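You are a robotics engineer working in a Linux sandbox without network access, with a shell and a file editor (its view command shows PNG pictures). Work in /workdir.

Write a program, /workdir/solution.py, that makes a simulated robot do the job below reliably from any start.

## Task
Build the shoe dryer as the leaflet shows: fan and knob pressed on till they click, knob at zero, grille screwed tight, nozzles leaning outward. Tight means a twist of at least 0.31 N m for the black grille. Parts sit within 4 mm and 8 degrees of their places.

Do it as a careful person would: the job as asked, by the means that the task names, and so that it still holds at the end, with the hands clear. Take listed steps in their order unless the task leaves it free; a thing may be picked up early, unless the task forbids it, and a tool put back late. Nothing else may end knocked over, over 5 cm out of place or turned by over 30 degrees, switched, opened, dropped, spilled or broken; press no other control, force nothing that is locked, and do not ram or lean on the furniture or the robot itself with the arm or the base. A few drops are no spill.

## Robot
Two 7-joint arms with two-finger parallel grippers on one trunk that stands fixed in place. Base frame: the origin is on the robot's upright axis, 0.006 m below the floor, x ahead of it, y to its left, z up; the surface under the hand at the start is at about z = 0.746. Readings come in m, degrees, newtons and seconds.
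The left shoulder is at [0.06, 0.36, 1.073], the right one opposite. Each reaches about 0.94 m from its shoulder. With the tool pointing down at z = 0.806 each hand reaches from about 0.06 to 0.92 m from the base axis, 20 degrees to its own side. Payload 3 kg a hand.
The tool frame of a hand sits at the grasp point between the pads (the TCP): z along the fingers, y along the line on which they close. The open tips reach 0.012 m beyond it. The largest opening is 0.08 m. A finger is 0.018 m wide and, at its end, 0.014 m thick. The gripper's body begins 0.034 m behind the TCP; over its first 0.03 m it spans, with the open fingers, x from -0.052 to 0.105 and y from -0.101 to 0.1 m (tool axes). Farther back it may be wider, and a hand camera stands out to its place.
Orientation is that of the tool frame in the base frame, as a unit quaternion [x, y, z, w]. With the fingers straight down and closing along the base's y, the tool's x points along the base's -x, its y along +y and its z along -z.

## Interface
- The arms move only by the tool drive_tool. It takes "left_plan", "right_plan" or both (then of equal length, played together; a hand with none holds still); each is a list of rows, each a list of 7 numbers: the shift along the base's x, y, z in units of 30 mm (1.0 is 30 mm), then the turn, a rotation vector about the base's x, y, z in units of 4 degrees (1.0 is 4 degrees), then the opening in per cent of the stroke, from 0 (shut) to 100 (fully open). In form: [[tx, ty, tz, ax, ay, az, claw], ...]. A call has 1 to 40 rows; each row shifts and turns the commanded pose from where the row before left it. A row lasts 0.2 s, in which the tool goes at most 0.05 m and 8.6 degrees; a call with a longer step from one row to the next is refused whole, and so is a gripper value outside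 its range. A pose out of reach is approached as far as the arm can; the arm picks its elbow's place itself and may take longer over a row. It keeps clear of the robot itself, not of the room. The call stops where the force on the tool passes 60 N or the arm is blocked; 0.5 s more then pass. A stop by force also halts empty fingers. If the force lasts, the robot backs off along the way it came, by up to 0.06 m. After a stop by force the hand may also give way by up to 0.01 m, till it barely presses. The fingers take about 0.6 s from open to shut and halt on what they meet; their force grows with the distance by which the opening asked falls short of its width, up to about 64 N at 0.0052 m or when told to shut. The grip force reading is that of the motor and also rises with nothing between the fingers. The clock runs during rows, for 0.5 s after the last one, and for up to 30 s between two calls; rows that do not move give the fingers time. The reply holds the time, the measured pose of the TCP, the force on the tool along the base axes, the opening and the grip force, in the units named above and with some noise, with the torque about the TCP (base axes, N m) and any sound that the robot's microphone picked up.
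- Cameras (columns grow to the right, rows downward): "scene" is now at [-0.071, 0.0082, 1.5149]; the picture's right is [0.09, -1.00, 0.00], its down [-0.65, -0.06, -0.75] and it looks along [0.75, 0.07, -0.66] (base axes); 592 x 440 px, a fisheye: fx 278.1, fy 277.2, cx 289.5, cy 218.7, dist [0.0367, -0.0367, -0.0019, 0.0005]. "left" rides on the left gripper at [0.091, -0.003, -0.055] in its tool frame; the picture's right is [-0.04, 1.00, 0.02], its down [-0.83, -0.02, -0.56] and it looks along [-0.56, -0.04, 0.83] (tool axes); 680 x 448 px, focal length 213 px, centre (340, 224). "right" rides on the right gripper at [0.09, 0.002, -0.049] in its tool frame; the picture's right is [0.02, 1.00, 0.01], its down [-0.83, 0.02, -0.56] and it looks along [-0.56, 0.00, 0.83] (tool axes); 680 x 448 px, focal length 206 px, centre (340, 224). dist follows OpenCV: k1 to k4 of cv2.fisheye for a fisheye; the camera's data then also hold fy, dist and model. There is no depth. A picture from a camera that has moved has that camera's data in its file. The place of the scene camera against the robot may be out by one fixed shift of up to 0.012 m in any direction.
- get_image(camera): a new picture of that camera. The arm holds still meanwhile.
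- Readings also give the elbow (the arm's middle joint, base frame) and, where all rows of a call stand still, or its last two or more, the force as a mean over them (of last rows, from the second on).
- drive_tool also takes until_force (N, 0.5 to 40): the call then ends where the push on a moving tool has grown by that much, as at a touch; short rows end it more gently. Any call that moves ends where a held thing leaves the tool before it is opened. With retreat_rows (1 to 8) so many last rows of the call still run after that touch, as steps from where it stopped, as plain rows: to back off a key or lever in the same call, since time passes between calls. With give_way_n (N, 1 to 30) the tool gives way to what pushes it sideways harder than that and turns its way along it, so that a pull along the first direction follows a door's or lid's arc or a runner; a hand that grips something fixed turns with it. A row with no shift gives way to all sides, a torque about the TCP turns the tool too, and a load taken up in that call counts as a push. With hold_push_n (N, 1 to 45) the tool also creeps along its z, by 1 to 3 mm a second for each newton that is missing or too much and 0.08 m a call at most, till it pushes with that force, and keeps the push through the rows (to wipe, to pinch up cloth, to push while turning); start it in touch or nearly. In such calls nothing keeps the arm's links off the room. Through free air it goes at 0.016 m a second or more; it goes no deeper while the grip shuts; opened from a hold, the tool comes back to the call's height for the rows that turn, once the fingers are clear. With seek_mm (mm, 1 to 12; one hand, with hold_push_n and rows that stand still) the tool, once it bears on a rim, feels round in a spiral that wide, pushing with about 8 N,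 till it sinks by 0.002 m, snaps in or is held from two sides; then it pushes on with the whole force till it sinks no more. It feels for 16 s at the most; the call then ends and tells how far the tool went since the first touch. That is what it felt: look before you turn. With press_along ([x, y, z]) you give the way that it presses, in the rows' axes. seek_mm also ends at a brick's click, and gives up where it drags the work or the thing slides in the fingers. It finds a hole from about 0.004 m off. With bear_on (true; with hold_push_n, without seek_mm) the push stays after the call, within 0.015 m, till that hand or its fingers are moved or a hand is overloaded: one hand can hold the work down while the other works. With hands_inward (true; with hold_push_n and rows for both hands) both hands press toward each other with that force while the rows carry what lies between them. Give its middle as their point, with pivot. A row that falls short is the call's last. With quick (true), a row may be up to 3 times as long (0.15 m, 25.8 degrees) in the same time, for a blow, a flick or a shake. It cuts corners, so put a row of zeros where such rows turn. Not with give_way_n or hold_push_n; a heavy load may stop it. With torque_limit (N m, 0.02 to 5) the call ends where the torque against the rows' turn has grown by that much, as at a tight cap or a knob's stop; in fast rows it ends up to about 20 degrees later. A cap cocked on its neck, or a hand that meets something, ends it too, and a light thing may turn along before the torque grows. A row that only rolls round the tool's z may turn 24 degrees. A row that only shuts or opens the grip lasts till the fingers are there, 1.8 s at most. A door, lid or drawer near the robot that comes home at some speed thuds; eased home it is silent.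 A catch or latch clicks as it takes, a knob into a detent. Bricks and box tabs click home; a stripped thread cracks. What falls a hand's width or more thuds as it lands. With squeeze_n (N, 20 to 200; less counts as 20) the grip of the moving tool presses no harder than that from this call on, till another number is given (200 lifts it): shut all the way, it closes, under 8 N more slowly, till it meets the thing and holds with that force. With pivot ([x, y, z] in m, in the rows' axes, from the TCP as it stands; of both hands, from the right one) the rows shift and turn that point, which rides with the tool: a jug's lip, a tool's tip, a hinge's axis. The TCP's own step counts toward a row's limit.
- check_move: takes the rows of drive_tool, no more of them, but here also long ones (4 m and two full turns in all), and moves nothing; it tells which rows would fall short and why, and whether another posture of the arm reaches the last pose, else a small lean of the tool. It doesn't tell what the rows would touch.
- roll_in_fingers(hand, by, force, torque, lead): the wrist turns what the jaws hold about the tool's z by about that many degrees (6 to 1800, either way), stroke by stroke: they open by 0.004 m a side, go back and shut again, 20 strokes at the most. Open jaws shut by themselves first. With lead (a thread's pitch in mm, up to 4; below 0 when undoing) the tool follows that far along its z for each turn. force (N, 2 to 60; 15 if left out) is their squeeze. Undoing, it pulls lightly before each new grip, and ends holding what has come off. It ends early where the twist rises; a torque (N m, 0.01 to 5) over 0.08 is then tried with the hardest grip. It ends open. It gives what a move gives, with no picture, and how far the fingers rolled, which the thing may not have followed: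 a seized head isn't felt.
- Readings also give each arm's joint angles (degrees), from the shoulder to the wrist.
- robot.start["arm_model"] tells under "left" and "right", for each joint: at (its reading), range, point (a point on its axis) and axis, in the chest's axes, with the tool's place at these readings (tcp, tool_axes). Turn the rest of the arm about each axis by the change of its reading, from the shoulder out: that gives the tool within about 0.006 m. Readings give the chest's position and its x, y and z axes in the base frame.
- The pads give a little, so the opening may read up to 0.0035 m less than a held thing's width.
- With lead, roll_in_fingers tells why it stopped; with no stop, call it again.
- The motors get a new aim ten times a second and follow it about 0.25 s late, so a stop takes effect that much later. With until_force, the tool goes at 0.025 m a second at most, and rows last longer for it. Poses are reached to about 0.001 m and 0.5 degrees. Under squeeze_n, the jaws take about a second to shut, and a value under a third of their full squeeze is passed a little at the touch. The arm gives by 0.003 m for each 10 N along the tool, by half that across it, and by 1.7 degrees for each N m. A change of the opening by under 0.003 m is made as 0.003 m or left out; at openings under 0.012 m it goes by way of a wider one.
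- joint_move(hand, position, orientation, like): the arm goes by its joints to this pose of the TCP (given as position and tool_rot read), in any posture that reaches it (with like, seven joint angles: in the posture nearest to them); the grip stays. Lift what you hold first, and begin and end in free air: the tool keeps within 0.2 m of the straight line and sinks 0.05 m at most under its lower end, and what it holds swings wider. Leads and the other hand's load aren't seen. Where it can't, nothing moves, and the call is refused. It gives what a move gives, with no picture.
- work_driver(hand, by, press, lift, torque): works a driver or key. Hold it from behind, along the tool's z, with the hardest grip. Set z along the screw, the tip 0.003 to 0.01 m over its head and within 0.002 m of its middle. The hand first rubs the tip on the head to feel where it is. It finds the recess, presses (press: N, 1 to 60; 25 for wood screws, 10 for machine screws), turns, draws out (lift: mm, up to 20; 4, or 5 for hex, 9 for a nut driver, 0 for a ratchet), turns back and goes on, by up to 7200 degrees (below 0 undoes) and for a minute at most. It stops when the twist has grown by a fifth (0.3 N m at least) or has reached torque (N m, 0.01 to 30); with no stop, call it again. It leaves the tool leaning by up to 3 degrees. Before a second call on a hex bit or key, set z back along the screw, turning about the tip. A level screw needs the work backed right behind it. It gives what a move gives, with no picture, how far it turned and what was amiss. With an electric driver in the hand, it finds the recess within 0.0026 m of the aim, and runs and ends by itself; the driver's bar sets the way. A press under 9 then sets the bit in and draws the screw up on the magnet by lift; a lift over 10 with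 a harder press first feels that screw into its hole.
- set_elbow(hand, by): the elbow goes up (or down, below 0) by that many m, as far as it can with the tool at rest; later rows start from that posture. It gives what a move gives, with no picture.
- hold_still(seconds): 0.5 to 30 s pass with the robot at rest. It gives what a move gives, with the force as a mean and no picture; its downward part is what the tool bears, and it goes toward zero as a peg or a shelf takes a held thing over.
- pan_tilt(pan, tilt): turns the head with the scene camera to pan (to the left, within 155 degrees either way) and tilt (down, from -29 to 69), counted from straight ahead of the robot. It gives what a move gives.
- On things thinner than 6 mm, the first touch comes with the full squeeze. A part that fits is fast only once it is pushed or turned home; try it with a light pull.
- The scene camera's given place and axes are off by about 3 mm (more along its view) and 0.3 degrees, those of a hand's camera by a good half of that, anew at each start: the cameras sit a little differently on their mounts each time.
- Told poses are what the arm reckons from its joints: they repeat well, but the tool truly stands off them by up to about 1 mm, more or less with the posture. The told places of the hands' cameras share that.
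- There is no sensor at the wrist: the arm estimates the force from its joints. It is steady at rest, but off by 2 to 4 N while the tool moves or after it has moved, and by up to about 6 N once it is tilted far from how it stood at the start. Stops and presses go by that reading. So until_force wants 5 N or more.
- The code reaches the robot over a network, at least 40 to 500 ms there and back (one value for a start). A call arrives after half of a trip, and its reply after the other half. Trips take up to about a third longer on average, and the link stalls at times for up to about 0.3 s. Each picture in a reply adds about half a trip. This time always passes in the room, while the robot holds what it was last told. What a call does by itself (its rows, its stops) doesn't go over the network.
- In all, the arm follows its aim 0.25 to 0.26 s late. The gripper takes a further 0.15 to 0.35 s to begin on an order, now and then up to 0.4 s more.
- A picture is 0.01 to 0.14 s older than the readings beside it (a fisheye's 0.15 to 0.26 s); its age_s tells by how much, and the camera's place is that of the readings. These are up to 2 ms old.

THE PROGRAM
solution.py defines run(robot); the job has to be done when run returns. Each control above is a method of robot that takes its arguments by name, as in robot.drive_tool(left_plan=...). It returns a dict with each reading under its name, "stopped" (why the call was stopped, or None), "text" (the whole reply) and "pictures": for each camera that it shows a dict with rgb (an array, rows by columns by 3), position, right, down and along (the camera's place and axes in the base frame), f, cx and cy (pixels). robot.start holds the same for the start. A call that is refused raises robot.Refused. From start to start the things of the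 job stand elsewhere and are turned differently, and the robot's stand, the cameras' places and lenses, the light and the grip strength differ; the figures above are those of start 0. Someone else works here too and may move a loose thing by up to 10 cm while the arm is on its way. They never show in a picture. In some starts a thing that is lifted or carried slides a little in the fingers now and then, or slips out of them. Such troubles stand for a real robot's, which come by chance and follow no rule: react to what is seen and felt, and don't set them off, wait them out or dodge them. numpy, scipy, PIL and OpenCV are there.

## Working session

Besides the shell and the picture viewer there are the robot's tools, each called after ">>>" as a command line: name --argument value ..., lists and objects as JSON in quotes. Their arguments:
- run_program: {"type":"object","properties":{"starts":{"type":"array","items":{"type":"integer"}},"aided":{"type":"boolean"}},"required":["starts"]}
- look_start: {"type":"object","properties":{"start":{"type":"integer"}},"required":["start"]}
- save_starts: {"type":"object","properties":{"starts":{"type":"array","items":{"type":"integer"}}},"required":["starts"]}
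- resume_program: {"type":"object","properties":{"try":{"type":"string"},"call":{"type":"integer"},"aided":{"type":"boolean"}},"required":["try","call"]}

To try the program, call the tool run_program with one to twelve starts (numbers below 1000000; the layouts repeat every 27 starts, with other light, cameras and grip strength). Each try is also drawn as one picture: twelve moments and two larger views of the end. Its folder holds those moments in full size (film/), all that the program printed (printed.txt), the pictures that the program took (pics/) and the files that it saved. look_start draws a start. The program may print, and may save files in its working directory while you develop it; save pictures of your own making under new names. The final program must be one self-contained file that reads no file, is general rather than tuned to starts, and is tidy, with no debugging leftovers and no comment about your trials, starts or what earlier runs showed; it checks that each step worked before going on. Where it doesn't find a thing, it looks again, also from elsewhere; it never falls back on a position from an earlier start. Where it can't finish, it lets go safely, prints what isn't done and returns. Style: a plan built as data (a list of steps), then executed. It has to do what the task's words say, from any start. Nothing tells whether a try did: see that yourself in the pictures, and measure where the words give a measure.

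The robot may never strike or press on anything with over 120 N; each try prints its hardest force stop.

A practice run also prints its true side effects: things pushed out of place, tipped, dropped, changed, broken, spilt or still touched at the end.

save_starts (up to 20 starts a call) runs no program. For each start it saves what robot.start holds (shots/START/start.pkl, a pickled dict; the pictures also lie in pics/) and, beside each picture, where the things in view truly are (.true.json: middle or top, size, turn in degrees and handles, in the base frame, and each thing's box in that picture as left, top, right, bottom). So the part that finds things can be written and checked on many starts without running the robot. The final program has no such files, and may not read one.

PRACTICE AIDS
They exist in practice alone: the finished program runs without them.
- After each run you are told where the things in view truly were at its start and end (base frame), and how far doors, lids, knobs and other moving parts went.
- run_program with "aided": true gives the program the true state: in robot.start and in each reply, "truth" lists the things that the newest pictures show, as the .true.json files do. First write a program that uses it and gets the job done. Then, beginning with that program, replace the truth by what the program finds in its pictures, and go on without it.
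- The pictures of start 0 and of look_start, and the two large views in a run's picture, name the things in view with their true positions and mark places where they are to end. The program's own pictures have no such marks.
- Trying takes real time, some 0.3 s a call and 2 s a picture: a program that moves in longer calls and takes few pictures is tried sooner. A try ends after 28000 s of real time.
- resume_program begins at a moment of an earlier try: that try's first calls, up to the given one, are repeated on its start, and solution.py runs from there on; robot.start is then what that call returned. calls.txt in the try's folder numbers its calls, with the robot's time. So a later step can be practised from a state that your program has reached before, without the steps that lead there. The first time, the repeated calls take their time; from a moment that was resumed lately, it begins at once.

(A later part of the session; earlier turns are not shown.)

```bash
cd /workdir && sed -n 1,330p src/p4.py
```

```text
# ----------------------------------------------------------------------------------------------------- the robot

class Rig:
    """The robot's controls in terms of poses."""

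    def __init__(self, robot):
        self.robot, self.reading = robot, robot.start
        self.mounts = {hand: np.eye(4) for hand in HANDS}
        self.asked = {hand: self.opening(hand) for hand in HANDS}
        self.idle = {hand: np.zeros(3) for hand in HANDS}
        self.clicked = False

    def call(self, control, **arguments):
        try:
            reply = getattr(self.robot, control)(**arguments)
        except self.robot.Refused as refusal:
            raise Setback(f"{control} was refused: {refusal}") from refusal
        self.reading = {**self.reading, **reply}
        heard = reply["text"].partition("heard:")[2].partition("\n")[0]
        self.clicked |= "snap" in heard or "click" in heard
        return reply

    def pose(self, hand):
        return tool_pose(self.reading, hand)

    def opening(self, hand):
        return self.reading[hand + "_gripper_width"] * 1000

    def force(self, hand):
        return np.array(self.reading[hand + "_contact_force"])

    def look(self, hand):
        return View(hand, self.call("get_image", camera=hand)["pictures"][hand], self.reading, self.mounts)

    def play(self, hand, changes, **options):
        """Drives the tool by rows of shifts and turns. Returns why it was stopped, if it was."""
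        claw = min(100.0, self.asked[hand] / 0.8)
        rows = [[*map(float, change / np.repeat((30, 4), 3)), float(claw)] for change in changes]
        for first in range(0, len(rows), 40):
            stopped = self.call("drive_tool", **{hand + "_plan": rows[first:first + 40]}, **options)["stopped"]
            if stopped:
                return stopped
        return None

    def drive(self, hand, *poses, pace=40, **options):
        """Drives the tool through the poses at so many mm a row."""
        poses = np.array([self.pose(hand), *poses])
        legs = way(poses[:-1], poses[1:])
        times = np.cumsum([0, *np.maximum(norm(legs[:, :3], axis=1) / pace, norm(legs[:, 3:], axis=1) / 8) + 1e-6])
        at = np.interp(np.linspace(0, times[-1], int(times[-1]) + 2), times, np.arange(len(poses)))
        leg = np.minimum(at.astype(int), len(legs) - 1)
        part = legs[leg] * (at - leg)[:, None]
        stops = turn(*part[:, 3:].T) @ poses[leg]
        stops[:, :3, 3] = poses[leg, :3, 3] + part[:, :3]
        return self.play(hand, way(stops[:-1], stops[1:]), **options)

    def reach(self, hand, pose, pace=20, within=0.8):
        """Goes straight to a pose through free air, and makes up for what the arm falls short of it."""
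        for _ in range(3):
            miss = way(self.pose(hand), pose)
            if norm(miss * np.repeat((1, 1.5), 3)) < within:
                return
            stopped = self.drive(hand, pose, pace=pace)
            if stopped and norm(way(self.pose(hand), pose)) > 4 + within:
                raise Setback(f"the {hand} arm stopped: {stopped}")

    def lower(self, hand, pose, force=6):
        """Goes down to a pose till the tool touches something. Returns how far above the pose it stands."""
        self.idle[hand] = self.force(hand)
        self.drive(hand, pose, pace=5, until_force=force)
        return self.pose(hand)[2, 3] - pose[2, 3]

    def push(self, hand, force, rows=3, **options):
        force = float(force + self.idle[hand][2])
        return self.play(hand, np.zeros((rows, 6)), hold_push_n=force, press_along=[0, 0, -1], **options)

    def bear(self, hand, force):
        """Goes from a touch to a push of so many newtons straight down, or back to a touch."""
        for _ in range(6):
            excess = self.force(hand) - self.idle[hand] - (0, 0, force)
            if norm(excess) < 3 or (not force and excess[2] < 2):
                return
            self.play(hand, [np.append(np.clip(excess * (0.08, 0.08, 0.26), -5, 12), (0, 0, 0))])

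    def grip(self, hand, opening):
        self.asked[hand] = opening
        self.play(hand, np.zeros((1, 6)))

    def travel(self, hand, goal, terrain, load=()):
        """Goes up, over the terrain and down to the goal. load: points of what the hand holds, in the tool frame."""
        points = np.concatenate([finger_points(self.opening(hand)), finger_points(self.asked[hand]), BODY_POINTS, *load])
        path = terrain.path(hand, self.pose(hand), goal, points)
        if terrain.headroom(moved(self.pose(hand), points), 24) < 10:
            self.drive(hand, path[0], pace=25)
        if self.drive(hand, *path) and norm(way(self.pose(hand), path[-1])) > 15:
            joints = posture(hand, path[-1])[0] * np.where(hand == "left", (-1, 1, 1, -1, 1, -1), 1)
            self.call("joint_move", hand=hand, position=(path[-1, :3, 3] / 1000).tolist(),
                      orientation=Rotation.from_matrix(goal[:3, :3]).as_quat().tolist(), like=np.insert(joints, 2, 0).tolist())
        self.reach(hand, within_reach(hand, goal), pace=30, within=2)


# -------------------------------------------------------------------------------------------- what is on the table

BOARD = 8           # the thickness of the boards that most parts stand on
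SURE = 0.33         # the likeness from which a thing counts as seen
# Where a hand looks at first: from the base ahead and to its own side, the tool's turn and tilt, and its distance.
SURVEY = ((0, 30, 70, 15, 230), (-20, 0, -20, -25, 230), (0, 60, -125, 0, 220),
          (20, 330, -85, 12, 290), (20, 330, 0, 15, 290), (40, 330, 60, 0, 280))


class Scene:
    """Finds the base, the leaflet and the parts, and keeps track of them."""

    def __init__(self, rig):
        self.rig, self.base, self.leaflet = rig, None, None
        self.table, self.home = 741.0, None
        self.shapes, self.loose, self.seated = {}, [], {}
        self.bumps = []  # where the fingers have met something that was not seen

    def things(self, *without):
        return [t for t in (self.base, self.leaflet, *self.loose, *self.seated.values()) if t and t not in without]

    def terrain(self, *without, level=None):
        return Terrain(self.things(*without), level or self.table, self.bumps)

    def seat(self, step, about=0):
        return self.base.pose @ shift(*np.multiply(step.seat, self.base.shape.scale)) @ turn(z=about)

    def front(self):
        """The frame under the base whose x is that axis of the base which leads away from the robot."""
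        return max(self.base.pose @ turn(z=(0, 90, 180, 270)), key=lambda pose: pose[0, 0])

    def free_places(self, shape, rests, aside):
        """Poses in which the shape rests on the bare table in front of the base, about so far to either side."""
        spots = lattice((-210, -240, -270), range(-150, 151, 30), 0)
        cost = abs(abs(spots[:, 1]) - aside) + 3 * np.maximum(abs(spots[:, 1]) + spots[:, 0] + 120, 0)
        spots = moved(self.front(), spots) * (1, 1, 0)
        taken = np.concatenate([moved(t.pose, t.shape.skin[:500]) for t in self.things()] + self.bumps) * (1, 1, 0)
        cost += 600 * ramp(cKDTree(taken).query(spots)[0], 140, 30) ** 2 + 0.2 * abs(spots[:, 1])
        turned = (turn(z=np.arange(0, 360, 30))[:, None] @ turn(*np.transpose(rests))).reshape(-1, 4, 4) @ shift(*-shape.middle)
        turned = shift(z=self.table - moved(turned, shape.corners)[..., 2].min(1)) @ turned
        return (shift(*spots[np.argsort(cost)[:2]].T)[:, None] @ turned).reshape(-1, 4, 4)

    def missing(self):
        wanted = [step.kind for step in PLAN if step.name not in self.seated]
        return [kind for kind in KINDS for _ in range(wanted.count(kind) - sum(t.shape.name == kind for t in self.loose))]

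    def fly(self, hand, pose):
        """Takes an empty hand to a pose, high enough for things that have not been found."""
        self.rig.travel(hand, pose, self.terrain(level=self.table + 150))

    def park(self, hand):
        pose = shift(340, 310 * SIDE[hand], 1090) @ DOWN
        if norm(way(self.rig.pose(hand), pose)) > 30:
            self.fly(hand, pose)

    def look_at(self, hand, x, y, about, tilt, distance):
        """A picture of a spot on the table from as near to the given viewpoint as the hand can get."""
        self.park(OTHER[hand])
        pose = shift(x, y, self.table) @ turn(z=about) @ turn(y=180 - tilt) @ shift(z=-distance)
        inward = (shoulder(hand) - pose[:3, 3]) * (1, 1, 0)
        steps = lattice(np.linspace(-0.2, 0.6, 41), range(0, 200, 20))
        poses = shift(*(steps[:, :1] * inward + steps[:, 1:] * (0, 0, 1)).T) @ pose
        cost = posture(hand, poses)[1] + abs(steps) @ (15, 0.02)
        points = moved(poses, np.concatenate([finger_points(80), BODY_POINTS]))
        self.rig.asked[hand] = 80
        self.fly(hand, poses[np.argmin(np.where(self.terrain().headroom(points, 24) > 30, cost, np.inf))])
        return self.rig.look(hand)

    def search(self, shape, views, area, levels, spread=(3, 3, 3, 4, 4, 10), tumbled=False):
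        """The thing of this shape, not yet known, that the views show best; None if they show none."""
        known, found = self.things(), [(0, None)]
        for guess in sightings(shape, views, known, area, levels, tumbled)[:4]:
            found.append(recognise(guess, views, known, spread))
        score, thing = max(found, key=lambda pair: pair[0])
        return thing if score > SURE * (0.7 if shape.name in ("grille", "base") else 1) else None

    def overview(self):
        """Finds the base and the leaflet roughly, from high above the near side of the table."""
        for hand in HANDS:
            self.rig.drive(hand, shift(z=max(0, 1100 - self.rig.pose(hand)[2, 3])) @ self.rig.pose(hand))
        for ahead, aside in ((480, 220), (540, 300), (430, 170), (520, 180)):
            for hand in HANDS:
                self.fly(hand, shift(ahead, aside * SIDE[hand], 1130) @ turn(y=168))
            views, self.base, self.leaflet = [self.rig.look(hand) for hand in HANDS], None, None
            base = self.search(Shape("base", 0.96), views, ((350, 1000), (-500, 600)), [self.table], (8, 8, 6, 0, 0, 8))
            if base:
                self.base = calibrate(base, views, [])
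                self.table = self.base.pose[2, 3]
                self.leaflet = self.search(Shape("leaflet", 1), views, ((600, 1300), (-600, 900)), [self.table + 4],
                                           (20, 20, 3, 0.3, 0.3, 6))
            if self.leaflet:
                return
        if not self.base:
            raise Setback("the base is not to be seen")

    def survey(self):
        """Looks over the whole table, measures the base and the cameras, and finds the parts."""
        self.loose = []
        self.overview()
        x, y, _ = self.base.middle
        self.home = self.base.middle if self.home is None else self.home
        views = [self.look_at(hand, x + ahead, y + aside * SIDE[hand], about * SIDE[hand], tilt, distance)
                 for hand in HANDS for ahead, aside, about, tilt, distance in SURVEY]
        self.base = calibrate(self.base, views, [])
        if any((likeness(self.base, [view], []) or 1) < 0.15 for view in views):
            raise Setback("the pictures do not agree on the base")
        self.shapes = {kind: Shape(kind, self.base.shape.scale) for kind in KINDS}
        self.table = self.base.pose[2, 3]
        self.find_missing(views, ((x - 350, x + 400), (y - 650, y + 650)))
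        self.base = calibrate(self.base, views, self.loose)
        self.table = self.base.pose[2, 3]

    def find_missing(self, views, area, anyhow=False):
        """Adds the parts that the views show; anyhow: also those that lie askew or on the base."""
        levels = [self.table, self.table + BOARD, self.table + 60 * self.base.shape.scale][:2 + anyhow]
        for tumbled in (False, True)[:1 + anyhow]:
            for kind in self.missing():
                thing = self.search(self.shapes[kind], views, area, levels, tumbled=tumbled)
                if thing:
                    self.loose.append(thing)

    def look_around(self, spot, step=None, anyhow=False):
        """Looks at a spot from three sides and brings up to date what is known of the things around it."""
        x, y = spot[:2]
        hand = "left" if y > 0 else "right"
        first = RANDOM.uniform(-105, -65)
        views = [self.look_at(hand, x, y, (first + about) * SIDE[hand], 12, 280) for about in (0, 75, 150)]
        for thing in self.things(self.leaflet):
            if norm(thing.middle[:2] - (x, y)) < 200 and not self.follow(thing, views):
                self.lose(thing, views)
        if step and step.name not in self.seated and step.kind in self.missing():
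            self.find_seated(step, views)
        self.find_missing(views, ((x - 250, x + 250), (y - 250, y + 250)), anyhow)

    def lose(self, thing, views):
        """Forgets a part that is gone. The base is looked for nearby."""
        if thing is self.base:
            (x, y, _), seated = thing.middle, self.seated
            self.base, self.seated = None, {}
            found = self.search(thing.shape, views, ((x - 200, x + 200), (y - 200, y + 200)), [thing.foot], (8, 8, 1, 0, 0, 8))
            self.base, self.seated = thing, seated
            self.put(thing, (found or thing).pose)
        elif thing.shape.name not in ("fan", "filter", "grille") or "grille" not in self.seated:
            self.loose = [t for t in self.loose if t is not thing]
            self.seated = {name: t for name, t in self.seated.items() if t is not thing}

    def find_seated(self, step, views):
        """Takes the step's part as seated if the views show it in its seat."""
        guess = Thing(self.shapes[step.kind], self.seat(step, step.turns[0]))
        score, thing = recognise(guess, views, self.things(), (1, 1, 3, 1, 1, 5))
        if score > SURE and norm(thing.middle[:2] - guess.middle[:2]) < 4:
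            self.seated[step.name] = thing

    def put(self, thing, pose):
        for seated in self.seated.values() if thing is self.base else ():
            seated.pose = pose @ inv(thing.pose) @ seated.pose
        thing.pose = pose

    def follow(self, thing, views, held=()):
        """Corrects the pose of a thing by a little. False where the views don't show it there."""
        others, anchor = [*self.things(thing), *held], None
        if thing is self.base:
            spread = (3, 3, 0.3, 0.01, 0.01, 2)
        elif thing in self.loose:
            spread = (2.5, 2.5, 0.6, 0.3, 0.3, 4)
        else:
            spread, anchor = (0.4, 0.4, 2, 0.6, 0.6, 2), thing.pose @ shift(z=thing.shape.middle[2] * (1 - thing.pose[2, 2]))
        again = fit(thing, views, others, spread, anchor)
        score = likeness(again, views, others, coloured=thing in self.loose)
        if score is not None and score > 0.55 * SURE:
            self.put(thing, again.pose)
        return score is None or score > 0.55 * SURE


# ------------------------------------------------------------------------------------------------------- the job

class Job:
    """Carries out the steps of the plan."""

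    def __init__(self, robot):
        self.rig = Rig(robot)
        self.scene = Scene(self.rig)
        self.grips, self.done = {}, set()
        self.holder = None   # the hand that holds a part
        self.held = None     # that part, with its pose in the tool frame
        self.concern = None  # the spot to look at after a setback
        self.aside = []      # parts that have been put out of the way

    def run(self):
        setbacks = dict.fromkeys(PLAN, 0)
        for step in iter(self.next_step, None):
            try:
                self.prepare(step, setbacks[step])
                if step is self.next_step():
                    self.carry_out(step)
            except Setback as setback:
                print(f"{step.name}: {setback}")
                setbacks[step] += 1
                if setbacks[step] > 3:
                    return

    def next_step(self):
        self.done &= set(self.scene.seated)
        return next((step for step in PLAN if step.name not in self.done), None)

    def withdraw(self):
        for action in (self.let_go, *(lambda hand=hand: self.scene.park(hand) for hand in HANDS)):
            try:
                action()
            except Setback as setback:
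                print(f"withdrawing: {setback}")

    def prepare(self, step, setbacks):
        """Frees the hands and makes sure that the step's part is known."""
        scene, concern = self.scene, self.concern
        self.let_go()
        if not scene.shapes:
            scene.survey()
        if concern is not None:
            scene.look_around(concern, step, anyhow=setbacks > 0)
        self.concern = None
        for ahead, aside in ((0, 0), (0, -300), (0, 300), (-200, -200), (-200, 200), (150, -450), (0, 500)):
            if step.name in scene.seated or step.kind not in scene.missing():
                break
            scene.look_around(scene.home + (ahead, aside, 0), step, anyhow=True)

    def carry_out(self, step):
```

```bash
cd /workdir && sed -n 331,660p src/p4.py
```

```text
        for _ in range(8):
            if step.name not in self.scene.seated:
                part, moves = self.route(step)
                for move in moves:
                    getattr(self, move.action)(step, move, part)
        if step.name not in self.scene.seated:
            raise Setback("the part was set down too often")
        getattr(self, step.finish)(step, self.scene.seated[step.name])
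        self.done.add(step.name)
        self.concern, self.rig.clicked = None, False

    # Choosing the moves

    def grips_of(self, shape):
        if shape.name not in self.grips:
            self.grips[shape.name] = Grips(shape)
        return self.grips[shape.name]

    def pick_costs(self, parts, *without):
        terrains = (self.scene.terrain(part, *without, level=min(part.foot, self.scene.table + BOARD)) for part in parts)
        return np.concatenate([self.grips_of(p.shape).costs([p.pose], t, from_above) for p, t in zip(parts, terrains)])

    def route(self, step):
        """The thing to take next for this step and the moves to make with it."""
        scene, shape = self.scene, self.scene.shapes[step.kind]
        parts = [thing for thing in scene.loose if thing.shape is shape]
        if not parts:
            raise Setback("the part is not to be seen")
        seats = scene.seat(step, step.turns)
        if shape.kind.reversible:
            seats = np.concatenate([seats, seats @ shape.about_middle(turn(*OVERTURNED))])
        router = Router(self.grips_of(shape), "insert", seats, scene.terrain())
        if router.cost.min() > 3 and scene.base.middle[0] > 710:
            return self.way_aside(scene.base) or self.make_room(parts)
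        turns = Rotation.random(400, random_state=RANDOM).as_rotvec(degrees=True)
        in_air = shift(450, np.clip(scene.home[1] / 2, -50, 120), scene.table + 210) @ turn(*turns.T) @ shift(*-shape.middle)
        on_table = scene.free_places(shape, shape.kind.rests[:3], 0)
        return router.route(parts, self.pick_costs(parts), on_table, in_air) or self.make_room(parts)

    def make_room(self, parts):
        """The neighbour that is most in the way of these parts, and the moves that put it aside."""
        def nearness(thing):
            points = moved(thing.pose, thing.shape.skin[:500])
            return min((norm((points - part.middle)[:, :2], axis=1) - 0.5 * (points - part.middle)[:, 2]).min() for part in parts)

        neighbours = [t for t in (*self.scene.loose, self.scene.base) if t not in parts + self.aside and nearness(t) < 90]
        for thing in sorted(neighbours, key=lambda t: min(self.pick_costs(parts, t).min(), 20) + nearness(t) / 50):
            found = self.way_aside(thing)
            if found:
                self.aside.append(thing)
                return found
        self.concern, self.aside, self.scene.bumps = parts[0].middle, [], []
        raise Setback("no hand can bring the part to its seat")

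    def way_aside(self, thing):
        scene, grips, picks = self.scene, self.grips_of(thing.shape), self.pick_costs([thing])[0]
        if thing is scene.base:
            place = shift(*-45 * scene.front()[:3, 0]) @ thing.pose
            blocked = Terrain(scene.loose, scene.table).headroom(moved(place, thing.shape.skin), 2) < 0
            total = np.where(blocked, np.inf, picks + grips.askew)
            h, g = np.unravel_index(total.argmin(), total.shape)
            moves = [Move("draw", HANDS[h], g, place)]
        else:
            router = Router(grips, "set_down", scene.free_places(thing.shape, thing.shape.kind.rests[:3], 150), scene.terrain())
            total = picks + router.cost
            h, g = np.unravel_index(total.argmin(), total.shape)
            moves = [Move("pick", HANDS[h], g, thing.pose), *router.chain[h, g]]
        return (thing, moves) if total.min() < np.inf else None

    def best_grip(self, part):
        """The hand and the grip with which to work on a part where it is."""
        grips = self.grips_of(part.shape)
        total = self.pick_costs([part])[0] + grips.askew + grips.poorness
        if total.min() == np.inf:
            raise Setback("no hand gets at the part")
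        h, g = np.unravel_index(total.argmin(), total.shape)
        return HANDS[h], g

    # Keeping an eye on things

    @property
    def carried(self):
        return Thing(self.held.shape, self.rig.pose(self.holder) @ self.held.pose)

    def check_hold(self):
        self.concern = self.carried.middle
        if self.rig.opening(self.holder) < 5:
            self.holder = self.held = None
            raise Setback("the part has left the fingers")

    def follow_held(self, view):
        """Measures how the part sits in the fingers."""
        self.check_hold()
        part, tool, others = self.carried, self.rig.pose(self.holder), self.scene.things()
        steady, slid = (fit(part, [view], others, spread, tool)
                        for spread in ((0.3, 0.7, 0.2, 0.3, 0.1, 0.7), (3, 0.7, 4, 1, 6, 1.5)))
        scores = [likeness(thing, [view], others, coloured=False) or SURE for thing in (steady, slid)]
        spots = [view.pixel(moved(view.inward @ thing.pose, part.shape.core)) for thing in (steady, slid)]
        if max(scores) < 0.5 * SURE:
            raise Setback("the part does not sit in the fingers as it should")
        has_slid = scores[1] > scores[0] + 0.06 and np.percentile(norm(spots[1] - spots[0], axis=1), 80) > 3
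        self.held.pose = inv(tool) @ (slid if has_slid else steady).pose

    def watch(self, hand, *things):
        """Takes a picture and follows the held part and these things in it."""
        view = self.rig.look(hand)
        if self.held:
            self.follow_held(view)
        for thing in things:
            self.concern = thing.middle
            if not self.scene.follow(thing, [view], [self.carried] if self.held else []):
                raise Setback(f"the {thing.shape.name} is not where it was")
        return view

    # Handling a part

    def approach(self, hand, part, grip, opening):
        """Brings the open fingers down to a grip on the part. Returns by how much they have stopped short."""
        rig, scene = self.rig, self.scene
        watched = [scene.base] * (part in scene.seated.values()) + [part]
        self.concern = part.middle
        scene.park(OTHER[hand])
        rig.asked[hand] = opening
        rise = max(part.top - (part.pose @ grip)[2, 3], 0)
        rig.travel(hand, shift(z=rise + 35) @ part.pose @ grip, scene.terrain())
        self.watch(hand, *watched)
        rig.reach(hand, within_reach(hand, shift(z=rise + 18) @ part.pose @ grip))
        for _ in range(2):
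            short = rig.lower(hand, part.pose @ grip)
            if short < 2:
                break
        self.watch(hand, *watched)
        return short

    def close_on(self, hand, width):
        self.rig.grip(hand, 0)
        if not -5 < self.rig.opening(hand) - width < 3:
            self.rig.grip(hand, width + Grips.SLACK)
            raise Setback("the fingers did not close on the part")

    def take_hold(self, hand, part, g):
        rig, grips = self.rig, self.grips_of(part.shape)
        short = self.approach(hand, part, grips.poses[g], grips.openings[g])
        if short > 4:
            tips = moved(rig.pose(hand), finger_points(rig.opening(hand)))
            self.scene.bumps.append(tips[tips[:, 2] < tips[:, 2].min() + 3])
            raise Setback("the fingers met something on the way down")
        rig.reach(hand, shift(z=short + 0.5 if short > 1.5 else 0) @ part.pose @ grips.poses[g], pace=5, within=1)
        self.close_on(hand, grips.widths[g])

    def lift_off(self, hand, part):
        """Opens the fingers and lifts them off the part."""
        rig = self.rig
        rig.bear(hand, 0)
        rig.grip(hand, rig.opening(hand) + Grips.SLACK + 1)
        rig.drive(hand, within_reach(hand, shift(z=part.top + 35 - rig.pose(hand)[2, 3]) @ rig.pose(hand)), pace=12)

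    def release(self):
        """Leaves the held part where it is, and returns it."""
        self.rig.bear(self.holder, 0)
        hand, part = self.holder, self.held
        part.pose = self.carried.pose
        self.holder = self.held = None
        self.lift_off(hand, part)
        return part

    def carry(self, place):
        """Takes the held part to a pose in free air."""
        try:
            self.rig.travel(self.holder, place @ inv(self.held.pose), self.scene.terrain(),
                            [moved(self.held.pose, self.held.shape.skin[:400])])
        finally:
            self.check_hold()

    def let_go(self):
        """Puts a part that is still held down on the table, in the way that takes the least tipping."""
        if not self.held:
            return
        self.check_hold()
        hand, shape = self.holder, self.held.shape
        places = self.scene.free_places(shape, shape.kind.rests[:3], 0)
        tools = places @ inv(self.held.pose)
        cost = self.scene.terrain().cost(hand, shift(z=3) @ tools, np.full(len(tools), self.rig.opening(hand) + Grips.SLACK))
        place = places[np.argmin(np.minimum(cost, 50) + 5 * tools[:, 2, 2])]
        self.carry(shift(z=30) @ place)
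        self.rig.lower(hand, shift(z=-10) @ place @ inv(self.held.pose))
        self.scene.loose.append(self.release())

    # The moves

    def pick(self, step, move, part):
        rig, hand = self.rig, move.hand
        self.take_hold(hand, part, move.grip)
        self.scene.loose.remove(part)
        self.holder, self.held, part.pose = hand, part, inv(rig.pose(hand)) @ part.pose
        self.watch(hand)
        rig.drive(hand, shift(z=16) @ rig.pose(hand), pace=6)
        self.watch(hand)

    def draw(self, step, move, base):
        """Slides the base over the table."""
        rig, hand = self.rig, move.hand
        self.take_hold(hand, base, move.grip)
        start = rig.pose(hand)
        rig.drive(hand, move.place @ inv(base.pose) @ start, pace=5, until_force=25)
        self.scene.put(base, shift(*(rig.pose(hand) - start)[:2, 3]) @ base.pose)
        self.lift_off(hand, base)
        self.scene.look_around(base.middle)

    def set_down(self, step, move, part):
        rig, hand = self.rig, move.hand
        self.carry(shift(z=25) @ move.place)
        self.watch(hand)
        tool = move.place @ inv(self.held.pose)
        rig.reach(hand, shift(z=14) @ tool)
        rig.lower(hand, shift(z=-8) @ tool)
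        self.scene.loose.append(self.release())
        part.pose = shift(z=part.foot - self.scene.table if part.foot > self.scene.table + 4 else 0) @ move.place
        self.watch(hand, part)

    def hand_over(self, step, move, part):
        rig, giver, taker, grips = self.rig, self.holder, move.hand, self.grips_of(part.shape)
        grip = grips.poses[move.grip]
        self.scene.park(taker)
        self.carry(shift(y=120 * SIDE[giver]) @ move.place)
        self.watch(giver)
        rig.asked[taker] = grips.openings[move.grip] + 6
        rig.travel(taker, move.place @ grip @ shift(z=-50), self.scene.terrain())
        rig.reach(giver, move.place @ inv(self.held.pose))
        for back in (-25, 0):
            self.check_hold()
            seen = fit(self.carried, [rig.look(taker)], [], (1.5, 1.5, 1.5, 1, 1, 1))
            rig.reach(taker, seen.pose @ grip @ shift(z=back), pace=8)
        self.close_on(taker, grips.widths[move.grip])
        self.holder, part.pose = taker, inv(rig.pose(taker)) @ seen.pose
        rig.grip(giver, rig.opening(giver) + 16)
        rig.drive(giver, rig.pose(giver) @ shift(z=-55), pace=12)
        for hand in (giver, taker):
            rig.drive(hand, shift(y=80 * SIDE[hand]) @ rig.pose(hand))
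        self.scene.park(giver)
        self.watch(taker)

    def insert(self, step, move, part):
        """Lowers the part into its seat, feeling for the seat where it comes down on the rim."""
        rig, scene, hand = self.rig, self.scene, move.hand
        carriers = [scene.base] + ([scene.seated[step.onto]] if step.onto else [])
        local, depth = inv(carriers[-1].pose) @ move.place, step.depth * part.shape.scale
        entered = max(0.62 * depth, depth - 4)
        self.carry(shift(z=depth + 22) @ move.place)
        rig.clicked = False
        for attempt in range(5):
            self.watch(hand, *carriers)
            tool = carriers[-1].pose @ local @ inv(self.held.pose)
            rig.reach(hand, shift(z=depth + 5) @ tool, pace=10)
            if attempt:
                height = rig.lower(hand, shift(z=-7) @ tool) - 7
                if height > min(entered, 6):
                    rig.push(hand, 8, seek_mm=4)
                    rig.bear(hand, 0)
                self.check_hold()
                if -5 < (rig.pose(hand) - tool)[2, 3] < entered:
                    break
                rig.drive(hand, shift(z=depth + 5 - (rig.pose(hand) - tool)[2, 3]) @ rig.pose(hand), pace=5, until_force=8)
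        else:
            raise Setback("the part does not go in")
        scene.seated[step.name] = self.release()
        part.pose = carriers[-1].pose @ local
        self.watch(hand, scene.base, part)

    # Finishing a step

    def rest(self, step, part):
        """Makes sure that the part is right down in its seat."""
        for force in (12, 20, 28):
            if part.foot - self.scene.seat(step)[2, 3] < 2.2:
                return
            hand, g = self.best_grip(part)
            self.take_hold(hand, part, g)
            self.rig.bear(hand, force)
            self.lift_off(hand, part)
            self.watch(hand, self.scene.base, part)
        raise Setback("the part does not go right down")

    def click(self, step, part):
        """Presses on the part with shut fingers till it clicks."""
        rig, grips = self.rig, self.grips_of(part.shape)
        if rig.clicked:
            return
        hand, g = self.best_grip(part)
        tips = moved(grips.poses[g], finger_points(0.0))
        lowest = tips[tips[:, 2] < tips[:, 2].min() + 1].mean(0)
        self.approach(hand, part, shift(*2 * part.shape.middle - lowest - (0, 0, 1)) @ grips.poses[g], 0)
        for force in (15, 30, 42, 52):
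            if not rig.clicked:
                rig.bear(hand, force)
        self.lift_off(hand, part)
        if not rig.clicked:
            raise Setback("there was no click")

    def screw(self, step, part):
        """Turns the part clockwise, as far as the wrist goes with each grip, till it is tight."""
        rig, grips = self.rig, self.grips_of(part.shape)
        straight = np.flatnonzero(grips.askew < 0.01)
        for _ in range(7):
            ways = [(LIMITS[hand][1, 5] - joints[5], hand, g) for hand in HANDS for g in straight
                    for joints, strain in [posture(hand, part.pose @ grips.poses[g])] if strain < np.inf]
            if not ways:
                raise Setback("no hand gets at the part")
            room, hand, g = max(ways, key=lambda w: w[0] + 200 * np.sign(SIDE[w[1]] * (part.middle[1] + 20)))
            self.take_hold(hand, part, g)
            start = rig.pose(hand)
            rig.push(hand, 20)
            rows = np.tile((0, 0, 0, 0, 0, -1.6), (int(min(room, 240) / 1.6), 1))
            stopped = rig.play(hand, rows, hold_push_n=20, torque_limit=0.55)
            part.pose = rig.pose(hand) @ inv(start) @ part.pose
            self.lift_off(hand, part)
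            if stopped:
                return
        raise Setback("the thread does not take")


def run(robot):
    job = Job(robot)
    job.run()
    job.withdraw()
    left = [step.name for step in PLAN if step.name not in job.done]
    print("Not done: " + ", ".join(left) if left else "The shoe dryer is built.")
```

```bash
cd /workdir && cat dev/hook.py dev/build.sh dev/lg.sh dev/v.py dev/rp.py dev/t5.py dev/ed.py dev/e1.py
```

```text
# ---- dev hook
import pickle as _pk, time as _tm, sys as _sys, traceback as _tb, os as _os
np.set_printoptions(suppress=True, linewidth=200, precision=1)
class _H:
    n = 0; log = None; rec = None; truth = []; job = None; t = 0; resume = None; last = None
def _P(*a):
    if _H.log is None: _H.log = open('log.txt', 'w')
    print(*a, file=_H.log, flush=True)
def _tn(n): return {'long duct': 'long white', 'short duct': 'short black', 'nozzle': 'teal nozzle'}.get(n, n)
def _err(t):
    c = [x for x in _H.truth or [] if _tn(t.shape.name) in x['name']]
    if not c: return ''
    x = min(c, key=lambda x: norm(np.array(x['centre']) * 1000 - t.middle))
    yaw = np.degrees(np.arctan2(t.pose[1, 0], t.pose[0, 0])); per = {'fan': 30, 'filter': 1e-3, 'cartridge': 1e-3, 'grille': 180, 'long duct': 180, 'short duct': 180}.get(t.shape.name, 360)
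    return 'err %s yaw %.0f tilt %.1f/%d' % (t.middle - np.array(x['centre']) * 1000, (yaw - x['yaw'] + per / 2) % per - per / 2, angle(t.pose[:3, 2], np.array([0, 0, 1])), x['tilt'])
class _Rec:
    def __init__(s, robot):
        s.r = robot; s.start = robot.start; s.Refused = robot.Refused; s.f = open('rec.pkl', 'wb'); _pk.dump((_H.n, 'start', {}, dict(robot.start)), s.f)
    def __getattr__(s, name):
        def f(**k):
            st = [fr.name for fr in _tb.extract_stack()[:-2] if not fr.name.startswith(('_', '<')) and fr.name not in ('play', 'run', 'carry_out', 'main')]
            try: o = getattr(s.r, name)(**k)
            except s.Refused as e:
                _H.n += 1; _P(_H.n, 'REFUSED', name, e); _pk.dump((_H.n, name, k, str(e)), s.f); raise
            _H.n += 1; _pk.dump((_H.n, name, k, dict(o)), s.f); s.f.flush()
            if name == 'get_image': _H.truth = o.get('truth'); _P(' ', _H.n, 'img', k['camera'], '/'.join(st[-3:])); return o
            h = k.get('hand') or ('left' if 'left_plan' in k else 'right'); rows = np.array(k.get(h + '_plan', [[0] * 7]))
            if h + '_position' not in o: _P(' ', _H.n, name, o['text']); return o
            _H.t = o['time_s']; T = tool_pose(o, h)
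            extra = [l for l in o['text'].split('\n') if l and not l.startswith(('time_s', 'left_', 'right_', 'chest', 'head')) and 'joints allow' not in l]
            _P(' ', _H.n, 't%.0f' % _H.t, h[0].upper(), '/'.join(st[-3:]), name[:5] * (name != 'drive_tool'), len(rows), rows[:, :3].sum(0) * 30, *[f'{a}={b}' for a, b in k.items() if 'plan' not in a and a != 'press_along'],
               '->', T[:3, 3], 'F', np.array(o[h + '_contact_force']), 'Tz', o[h + '_torque'][2], 'w%.1f' % (o[h + '_gripper_width'] * 1000), *[e[:130] for e in extra])
            return o
        return f
def _wrap(cls, name, before=None, after=None):
    if not hasattr(cls, name): return
    old = getattr(cls, name)
    def _f(self, *a, **k):
        c = before(self, *a, **k) if before else None
        r = old(self, *a, **k)
        if after: after(self, r, c, *a, **k)
        return r
    setattr(cls, name, _f)
_lk = likeness
def likeness(thing, *a, **k):
    r = _lk(thing, *a, **k); _H.prev, _H.last = _H.last, r
    return r
def _snap(self, step, setbacks):
    _H.job = self; robot = self.rig.robot; self.rig.robot = None; g = self.grips; self.grips = {}
    _pk.dump(_plain((self, RANDOM.bit_generator.state)), open(f'snap{_H.n}.pkl', 'wb')); self.rig.robot = robot; self.grips = g
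    _P('== STEP', step.name, setbacks, 'call', _H.n, 't', _H.t, 'cpu %.0f' % _tm.process_time())
def _plain(o, memo=None):
    import io
    class P(_pk.Pickler):
        def persistent_id(s, x):
            if isinstance(x, type) and globals().get(x.__name__) is x and x.__module__ == Job.__module__: return ('cls', x.__name__)
            if isinstance(x, Kind): return ('kind', [k for k in KINDS if KINDS[k] is x][0])
    b = io.BytesIO(); P(b).dump(o); return b.getvalue()
def _restore(path):
    import io
    class U(_pk.Unpickler):
        def persistent_load(s, p): return globals()[p[1]] if p[0] == 'cls' else KINDS[p[1]]
    job, state = U(io.BytesIO(_pk.load(open(path, 'rb')))).load(); RANDOM.bit_generator.state = state
    return job
_wrap(Job, 'prepare', _snap)
def _route(self, r, c, step, *a, **k):
    if r: _P('  ROUTE', r[0].shape.name, r[0].middle, *['%s %s g%d lean%.0f' % (m.action, m.hand, m.grip, angle((m.place @ self.grips[r[0].shape.name].poses[m.grip])[:3, 2], DOWN[:3, 2])) for m in r[1]])
_wrap(Job, 'route', None, _route)
_wrap(Job, 'follow_held', lambda s, *a, **k: s.held.pose.copy(), lambda s, r, c, *a, **k: _P('      held', s.held.shape.name, _H.prev and round(float(_H.prev), 2), _H.last and round(float(_H.last), 2), way(c, s.held.pose), _err(s.carried)))
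_wrap(Scene, 'follow', lambda s, t, *a, **k: t.pose.copy(), lambda s, r, c, t, *a, **k: _P('      follow', t.shape.name, _H.last and round(float(_H.last), 2), way(c, t.pose), _err(t), '' if r else 'LOST'))
_wrap(Scene, 'search', None, lambda s, r, c, shape, *a, **k: _P('      search', shape.name, r and (r.middle, _err(r))))
_wrap(Scene, 'survey', None, lambda s, r, c: _P('  SURVEY scale %.4f table %.1f' % (s.base.shape.scale, s.table), *[way(np.eye(4), m) for m in s.rig.mounts.values()], s.missing()))
_wrap(Rig, 'lower', None, lambda s, r, c, *a, **k: _P('      short %.1f' % r))
_print = print
def print(*a, **k):
    if 'file' not in k: _P('!!', *a); _print('[%d]' % _H.n, *a)
    else: _print(*a, **k)
_run = run
def run(robot):
    if _H.resume:
        _H.n = int(_H.resume.split('snap')[1][:-4]); job = _restore(_H.resume); init = Job.__init__
        def again(self, r):
            init(self, r); fresh = self.__dict__.copy(); self.__dict__.update(job.__dict__)
            for part in ('rig', 'scene'):
                for key, v in fresh[part].__dict__.items(): getattr(self, part).__dict__.setdefault(key, v)
            self.rig.robot = r
        Job.__init__ = again
    _run(_Rec(robot))
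    print('time', _H.t, 'cpu %.0f' % _tm.process_time())
#!/bin/sh
cd /workdir; cat src/p[0-9].py > dev/main.py
if [ "$1" = final ]; then cp dev/main.py solution.py; elif [ -n "$1" ]; then cat dev/main.py dev/hook.py > solution.py; [ "$1" != hook ] && cat dev/$1.py >> solution.py; fi; true
#!/bin/bash
# lg.sh RUN_START FROM TO [grep -v pattern]
d=$(ls -d /workdir/runs/${1/_/_start} | tail -1)
awk -v a=$2 -v b=$3 '/^ +[0-9]+ /{n=$1} n>=a&&n<=b' $d/log.txt | grep -Ev "${4:-ZZZ}" | sed -E 's/ +/ /g; s/\[ /[/g; s/ \]/]/g; s/stopped in row ([0-9]+) \((right|left) hand\): /STOP\1 /; s/the force on the tool changed by as much as was asked.*/force/' | cut -c1-${W:-190}
"""v.py RUN CALL... : contact sheet of pictures; -z crop zoom"""
import sys,glob,cv2,numpy as np
from sheet import *
a=sys.argv[1:]; z='-z' in a; a=[x for x in a if x!='-z']; ims=[]; lab=[]
for x in a:
    if '_' in x: R=records(x); continue
    name,k,o,_=R[int(x)]; m=gam(np.asarray(o['pictures'][k['camera']]['rgb']),.75)
    ims.append(up(m[130:370,200:480],2) if z else m); lab.append(x)
sheet(ims,min(len(ims),3 if z else 2),'a',lab)
"""replay helpers: job=replay('014_10',snap,upto) runs the current code on recorded replies"""
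import os; os.environ['OMP_NUM_THREADS']='1'; os.environ['OPENBLAS_NUM_THREADS']='1'
import sys,glob,time,pickle
from sheet import *
exec(compile(open('/workdir/dev/main.py').read(),'/workdir/dev/main.py','exec'))
exec(open('/workdir/dev/hook.py').read().split("_lk = likeness")[0])
_s=open('/workdir/dev/hook.py').read(); exec(_s[_s.index('def _restore'):_s.index("_wrap(Job, 'prepare'")])
np.set_printoptions(precision=2)
def snap(x,n):
    d=rundir(x); k=max(k for k in (int(f.split('snap')[1][:-4]) for f in glob.glob(d+'/snap*.pkl')) if k<=n)
    return _restore(f'{d}/snap{k}.pkl')
def view(R,n,job):
    name,k,o,st=R[n]; v=View(k['camera'],o['pictures'][k['camera']],st,job.rig.mounts); v.truth=o.get('truth'); return v
def true_thing(v,shape,near):
    c=[x for x in v.truth if _tn(shape.name) in x['name']]; x=min(c,key=lambda x:norm(np.array(x['centre'])*1000-near))
    return Thing(shape,shift(*np.array(x['centre'])*1000)@turn(z=x['yaw'])@shift(*-shape.middle))
def draw(v,things,z=1,crop=None,size=300,others=None,pad=12):
    lo=np.zeros(2,int); m=gam(v.rgb,.7)
    if crop is not None:
        uv=v.pixel(moved(v.inward@crop.pose,crop.shape.corners)); lo=np.clip(uv.min(0)-pad,0,[650,420]).astype(int); hi=np.clip(uv.max(0)+pad,lo+20,[680,448]).astype(int)
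        m=m[lo[1]:hi[1],lo[0]:hi[0]]; z=size/max(hi-lo)
    m=cv2.resize(m,None,fx=z,fy=z,interpolation=cv2.INTER_CUBIC)
    for t in things:
        o=Outline(t,v,[x for x in (others or things) if x is not t],0)
        for q in (v.pixel(o.points)-lo+.5)*z-.5: cv2.circle(m,tuple(np.round(q).astype(int).tolist()),0 if z<2.5 else 1,(255,0,0) if t.shape.name!='knob' else (0,0,255),-1)
    return m
from util import *
class R: 
    class Refused(Exception): pass
def scene_of(s):
    R.start=L(f'../shots/{s}/start.pkl'); j=Job(R); sc=j.scene; T=truth(s)
    B=[t for t in T if 'base' in t['name']][0]; k=B['size'][0]/.24; sc.shapes={n:Shape(n,k) for n in KINDS}
    for t in T:
        n=[n for n in KINDS if tname(n) in t['name']]
        if not n: continue
        sh=sc.shapes[n[0]]; r=turn(z=t['yaw'])
        if t['tilt']>45: r=r@(turn(z=180)@turn(y=-131) if n[0]=='nozzle' else turn(x=90))
        th=Thing(sh,shift(*np.array(t['centre'])*1000)@r@shift(*-sh.middle))
        if n[0]=='base': sc.base=th; th.pose[2,3]=sc.table=B['foot_top_z'][0]*1000; sc.home=th.middle
        else: sc.loose.append(th)
    return j
def go(s):
    j=scene_of(s); sc=j.scene; o=f'{s} {sc.home[:2].round()}:'; t0=time.time()
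    for st in PLAN:
        o+=' | '+st.kind[:3]
        try:
            for k in range(8):
                part,moves=j.route(st)
                if part.shape.name!=st.kind: o+=' <'+part.shape.name[:4]+'>'
                for m in moves: o+=' %s%s%.0f'%(m.action[0],m.hand[0].upper(),angle((m.place@j.grips[part.shape.name].poses[m.grip])[:3,2],DOWN[:3,2]))
                sc.put(part,m.place)
                if m.action=='insert': sc.seated[st.name]=part; sc.loose.remove(part); break
            else: o+=' FAIL loop'
        except Setback as e: o+=' FAIL '+str(e)[-9:]
    import re
    return re.sub(r' \| \w+ p.[12]?0 i.[12]?0','',o)+' %.0fs'%(time.time()-t0)
if __name__=='__main__':
    from multiprocessing import Pool
    for r in Pool(2).imap(go,list(map(int,sys.argv[1:]))): print(r,flush=True)
def ed(f,*pairs):
    f='/workdir/src/'+f+'.py' if '/' not in f else f
    s=open(f).read()
    for a,b in zip(pairs[::2],pairs[1::2]):
        assert s.count(a)==1,(s.count(a),a)
        s=s.replace(a,b)
    open(f,'w').write(s)
def between(f,a,b,new):
    f='/workdir/src/'+f+'.py'; s=open(f).read(); assert s.count(a)==1,(s.count(a),a)
    i=s.index(a); j=s.index(b,i+1) if b else len(s)
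    open(f,'w').write(s[:i]+new+s[j:])
_H.resume='/workdir/runs/015_start10/snap289.pkl'
def _exp(self):
    rig=self.rig; sc=self.scene; h='left'; rig.reading={**rig.reading,**rig.robot.start}; rig.asked[h]=51; P=rig.pose(h); rng=np.random.default_rng(1)
    def tr():
        o=rig.robot.get_image(camera='left'); T=o['truth']
        return [(t['name'][:1],np.round(np.array(t['centre'])*1000).astype(int).tolist(),t['tilt']) for t in T if 'nozzle board' in t['name'] or ('teal' in t['name'] and t['centre'][1]<.33)]
    part=min(sc.loose,key=lambda t:norm(t.middle-P[:3,3])); tr()
    rig.grip(h,0); tr(); piv=part.pose@shift(z=7); g=inv(piv)@P; z=2
    for k in range(9):
        poses=[]
        for a in (4,-4,4,-4): z+=.4; poses.append(shift(z=z)@piv@turn(x=a)@g)
        poses.append(shift(z=z)@P)
        rig.drive(h,*poses,pace=4); print('%.1f'%z,rig.force(h),tr())
    rig.drive(h,shift(z=25)@P,pace=4); print(rig.force(h),tr())
    rig.reach(h,shift(z=14)@P); print(rig.lower(h,P),rig.force(h),tr())
    print(rig.push(h,8,seek_mm=4),(rig.pose(h)-P)[:3,3],rig.force(h),tr())
    for f in (10,14,18,25): rig.push(h,f,rows=6); print((rig.pose(h)-P)[:3,3],rig.force(h),tr())
Job.run=_exp; Job.withdraw=lambda s:0
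```

```bash
cd /workdir && dev/build.sh hook && python -c "import ast;ast.parse(open('solution.py').read())" && df -h /workdir | tail -1 && du -sh runs
```

```text
/dev/vda        252G  3.2G   78G   4% /
1.7G	runs
```

>>> run_program --starts '[19,26,0]' --aided true

```text
start 19: the program ran to its end; ended at 916 s after 640 calls; force stops 0; side effects: none; picture: runs/019_start19/film.png
truly, at the start (base frame, m): shoe dryer base middle [0.681, 0.14, 0.775], turned -89.0 degrees; short black duct middle [0.742, -0.26, 0.782], turned -110.0 degrees; teal nozzle middle [0.786, 0.45, 0.793], turned 84.0 degrees; short black duct middle [0.809, -0.168, 0.782], turned -48.0 degrees; teal nozzle middle [0.716, 0.456, 0.793], turned 84.0 degrees; long white duct middle [0.728, -0.07, 0.81], turned 174.0 degrees; teal nozzle middle [0.776, 0.34, 0.793], turned -96.0 degrees; long white duct middle [0.748, -0.149, 0.81], turned -123.0 degrees; teal nozzle middle [0.705, 0.347, 0.793], turned -96.0 degrees; yellow charcoal cartridge middle [0.68, -0.233, 0.768], turned -88.0 degrees; yellow charcoal cartridge middle [0.619, -0.235, 0.768], turned -88.0 degrees; blue filter middle [0.594, 0.523, 0.752], turned 113.0 degrees; white fan wheel middle [0.643, -0.132, 0.757], turned -88.0 degrees; black grille middle [0.535, 0.375, 0.761], turned -97.0 degrees; orange timer knob middle [0.653, 0.445, 0.753], turned 92.0 degrees; duct board middle [0.719, -0.166, 0.746], turned -88.0 degrees
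truly, at the end (base frame, m): shoe dryer base middle [0.68, 0.14, 0.775], turned -89.0 degrees; short black duct middle [0.608, 0.219, 0.83], turned -88.0 degrees; teal nozzle middle [0.75, 0.234, 0.953], turned 91.0 degrees; short black duct middle [0.611, 0.059, 0.83], turned -89.0 degrees; teal nozzle middle [0.753, 0.048, 0.953], turned -89.0 degrees; long white duct middle [0.75, 0.221, 0.858], turned 91.0 degrees; teal nozzle middle [0.608, 0.231, 0.897], turned 92.0 degrees; long white duct middle [0.753, 0.061, 0.858], turned -89.0 degrees; teal nozzle middle [0.611, 0.047, 0.897], turned -89.0 degrees; yellow charcoal cartridge middle [0.682, 0.06, 0.801], turned 156.0 degrees; yellow charcoal cartridge middle [0.678, 0.219, 0.802], turned -171.0 degrees; blue filter middle [0.681, 0.14, 0.8], turned 98.0 degrees; black grille middle [0.68, 0.14, 0.809], turned -147.0 degrees; orange timer knob middle [0.603, 0.139, 0.801], turned -89.0 degrees
[435] second high nozzle: the part does not go in
[500] second high nozzle: the part does not go in
[640] The shoe dryer is built.
[640] time 916.1 cpu 48

start 26: the program ran to its end; ended at 620 s after 467 calls; force stops 0; side effects: none; picture: runs/019_start26/film.png
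truly, at the start (base frame, m): shoe dryer base middle [0.687, -0.001, 0.771], turned -96.0 degrees; short black duct middle [0.709, -0.181, 0.777], turned 17.0 degrees; teal nozzle middle [0.857, 0.345, 0.781], turned -121.0 degrees; short black duct middle [0.699, -0.337, 0.777], turned 84.0 degrees; teal nozzle middle [0.702, 0.414, 0.789], turned 141.0 degrees; long white duct middle [0.806, -0.308, 0.807], turned 87.0 degrees; teal nozzle middle [0.821, 0.256, 0.789], turned -84.0 degrees; long white duct middle [0.809, -0.249, 0.807], turned -113.0 degrees; teal nozzle middle [0.752, 0.249, 0.789], turned -84.0 degrees; yellow charcoal cartridge middle [0.733, -0.265, 0.763], turned -117.0 degrees; yellow charcoal cartridge middle [0.556, -0.338, 0.763], turned -96.0 degrees; blue filter middle [0.564, 0.406, 0.746], turned -98.0 degrees; white fan wheel middle [0.596, -0.234, 0.751], turned -96.0 degrees; black grille middle [0.583, 0.215, 0.755], turned -111.0 degrees; orange timer knob middle [0.674, 0.278, 0.747], turned 89.0 degrees; nozzle board middle [0.705, 0.301, 0.741], turned -84.0 degrees
truly, at the end (base frame, m): shoe dryer base middle [0.687, -0.001, 0.771], turned -95.0 degrees; short black duct middle [0.605, -0.077, 0.828], turned 85.0 degrees; teal nozzle middle [0.771, 0.089, 0.957], turned 82.0 degrees; short black duct middle [0.621, 0.09, 0.828], turned 84.0 degrees; teal nozzle middle [0.752, -0.105, 0.957], turned -95.0 degrees; long white duct middle [0.769, 0.076, 0.858], turned 84.0 degrees; teal nozzle middle [0.622, 0.103, 0.898], turned 84.0 degrees; long white duct middle [0.753, -0.092, 0.858], turned -95.0 degrees; teal nozzle middle [0.603, -0.09, 0.898], turned -96.0 degrees; yellow charcoal cartridge middle [0.679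, -0.085, 0.781], turned -64.0 degrees; yellow charcoal cartridge middle [0.695, 0.083, 0.78], turned -23.0 degrees; blue filter middle [0.687, -0.001, 0.796], turned -136.0 degrees; black grille middle [0.687, -0.001, 0.806], turned -127.0 degrees; orange timer knob middle [0.606, 0.007, 0.798], turned -98.0 degrees
[467] The shoe dryer is built.
[467] time 620.4 cpu 43

start 0: the program ran to its end; ended at 481 s after 284 calls; force stops 4, the hardest at 74 N; side effects: dryer pod0 is still touched; picture: runs/019_start0/film.png
truly, at the start (base frame, m): shoe dryer base middle [0.605, 0.126, 0.786], turned -1.0 degrees; short black duct middle [0.718, -0.31, 0.793], turned -126.0 degrees; teal nozzle middle [0.831, 0.438, 0.804], turned 87.0 degrees; short black duct middle [0.732, -0.187, 0.793], turned -42.0 degrees; teal nozzle middle [0.753, 0.442, 0.804], turned 87.0 degrees; long white duct middle [0.794, -0.222, 0.822], turned -140.0 degrees; teal nozzle middle [0.825, 0.323, 0.804], turned -93.0 degrees; long white duct middle [0.724, -0.1, 0.822], turned 145.0 degrees; teal nozzle middle [0.748, 0.327, 0.804], turned -93.0 degrees; yellow charcoal cartridge middle [0.754, -0.117, 0.778], turned -77.0 degrees; yellow charcoal cartridge middle [0.546, -0.256, 0.778], turned -95.0 degrees; blue filter middle [0.564, 0.471, 0.761], turned 45.0 degrees; white fan wheel middle [0.585, -0.151, 0.767], turned -95.0 degrees; black grille middle [0.513, 0.366, 0.767], turned 63.0 degrees; orange timer knob middle [0.685, 0.492, 0.762], turned 46.0 degrees; duct board middle [0.659, -0.197, 0.755], turned -95.0 degrees
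truly, at the end (base frame, m): shoe dryer base middle [0.603, 0.126, 0.786], turned -1.0 degrees; short black duct middle [0.718, -0.31, 0.793], turned -126.0 degrees; teal nozzle middle [0.831, 0.438, 0.804], turned 87.0 degrees; short black duct middle [0.732, -0.187, 0.793], turned -42.0 degrees; long white duct middle [0.794, -0.222, 0.822], turned -140.0 degrees; teal nozzle middle [0.825, 0.323, 0.804], turned -93.0 degrees; long white duct middle [0.331, 0.011, 0.814], turned -120.0 degrees; teal nozzle middle [0.748, 0.327, 0.804], turned -93.0 degrees; yellow charcoal cartridge middle [0.298, 0.077, 0.958], turned -180.0 degrees; yellow charcoal cartridge middle [0.519, 0.128, 0.796], turned -81.0 degrees; blue filter middle [0.604, 0.126, 0.812], turned 25.0 degrees; black grille middle [0.603, 0.126, 0.821], turned -63.0 degrees; orange timer knob middle [0.602, 0.045, 0.813], turned -3.0 degrees
[268] second cartridge: the right arm stopped: stopped in row 2 (right hand): the arm was blocked (forearm on something outside); the commanded pose is now the measured one
[270] second cartridge: the right arm stopped: stopped in row 3 (right hand): the force on the tool passed its limit at 70 N (the readings are from after the stop); the commanded pose is now the measured one
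[273] second cartridge: the right arm stopped: stopped in row 3 (right hand): the force on the tool passed its limit at 71 N (the readings are from after the stop); the commanded pose is now the measured one
[276] second cartridge: the right arm stopped: stopped in row 3 (right hand): the force on the tool passed its limit at 74 N (the readings are from after the stop); the commanded pose is now the measured one
[279] withdrawing: the right arm stopped: stopped in row 3 (right hand): the force on the tool passed its limit at 72 N (the readings are from after the stop); the commanded pose is now the measured one
[284] Not done: second cartridge, first long duct, second long duct, first high nozzle, second high nozzle, first short duct, second short duct, first low nozzle, second low nozzle
[284] time 480.8 cpu 40
```

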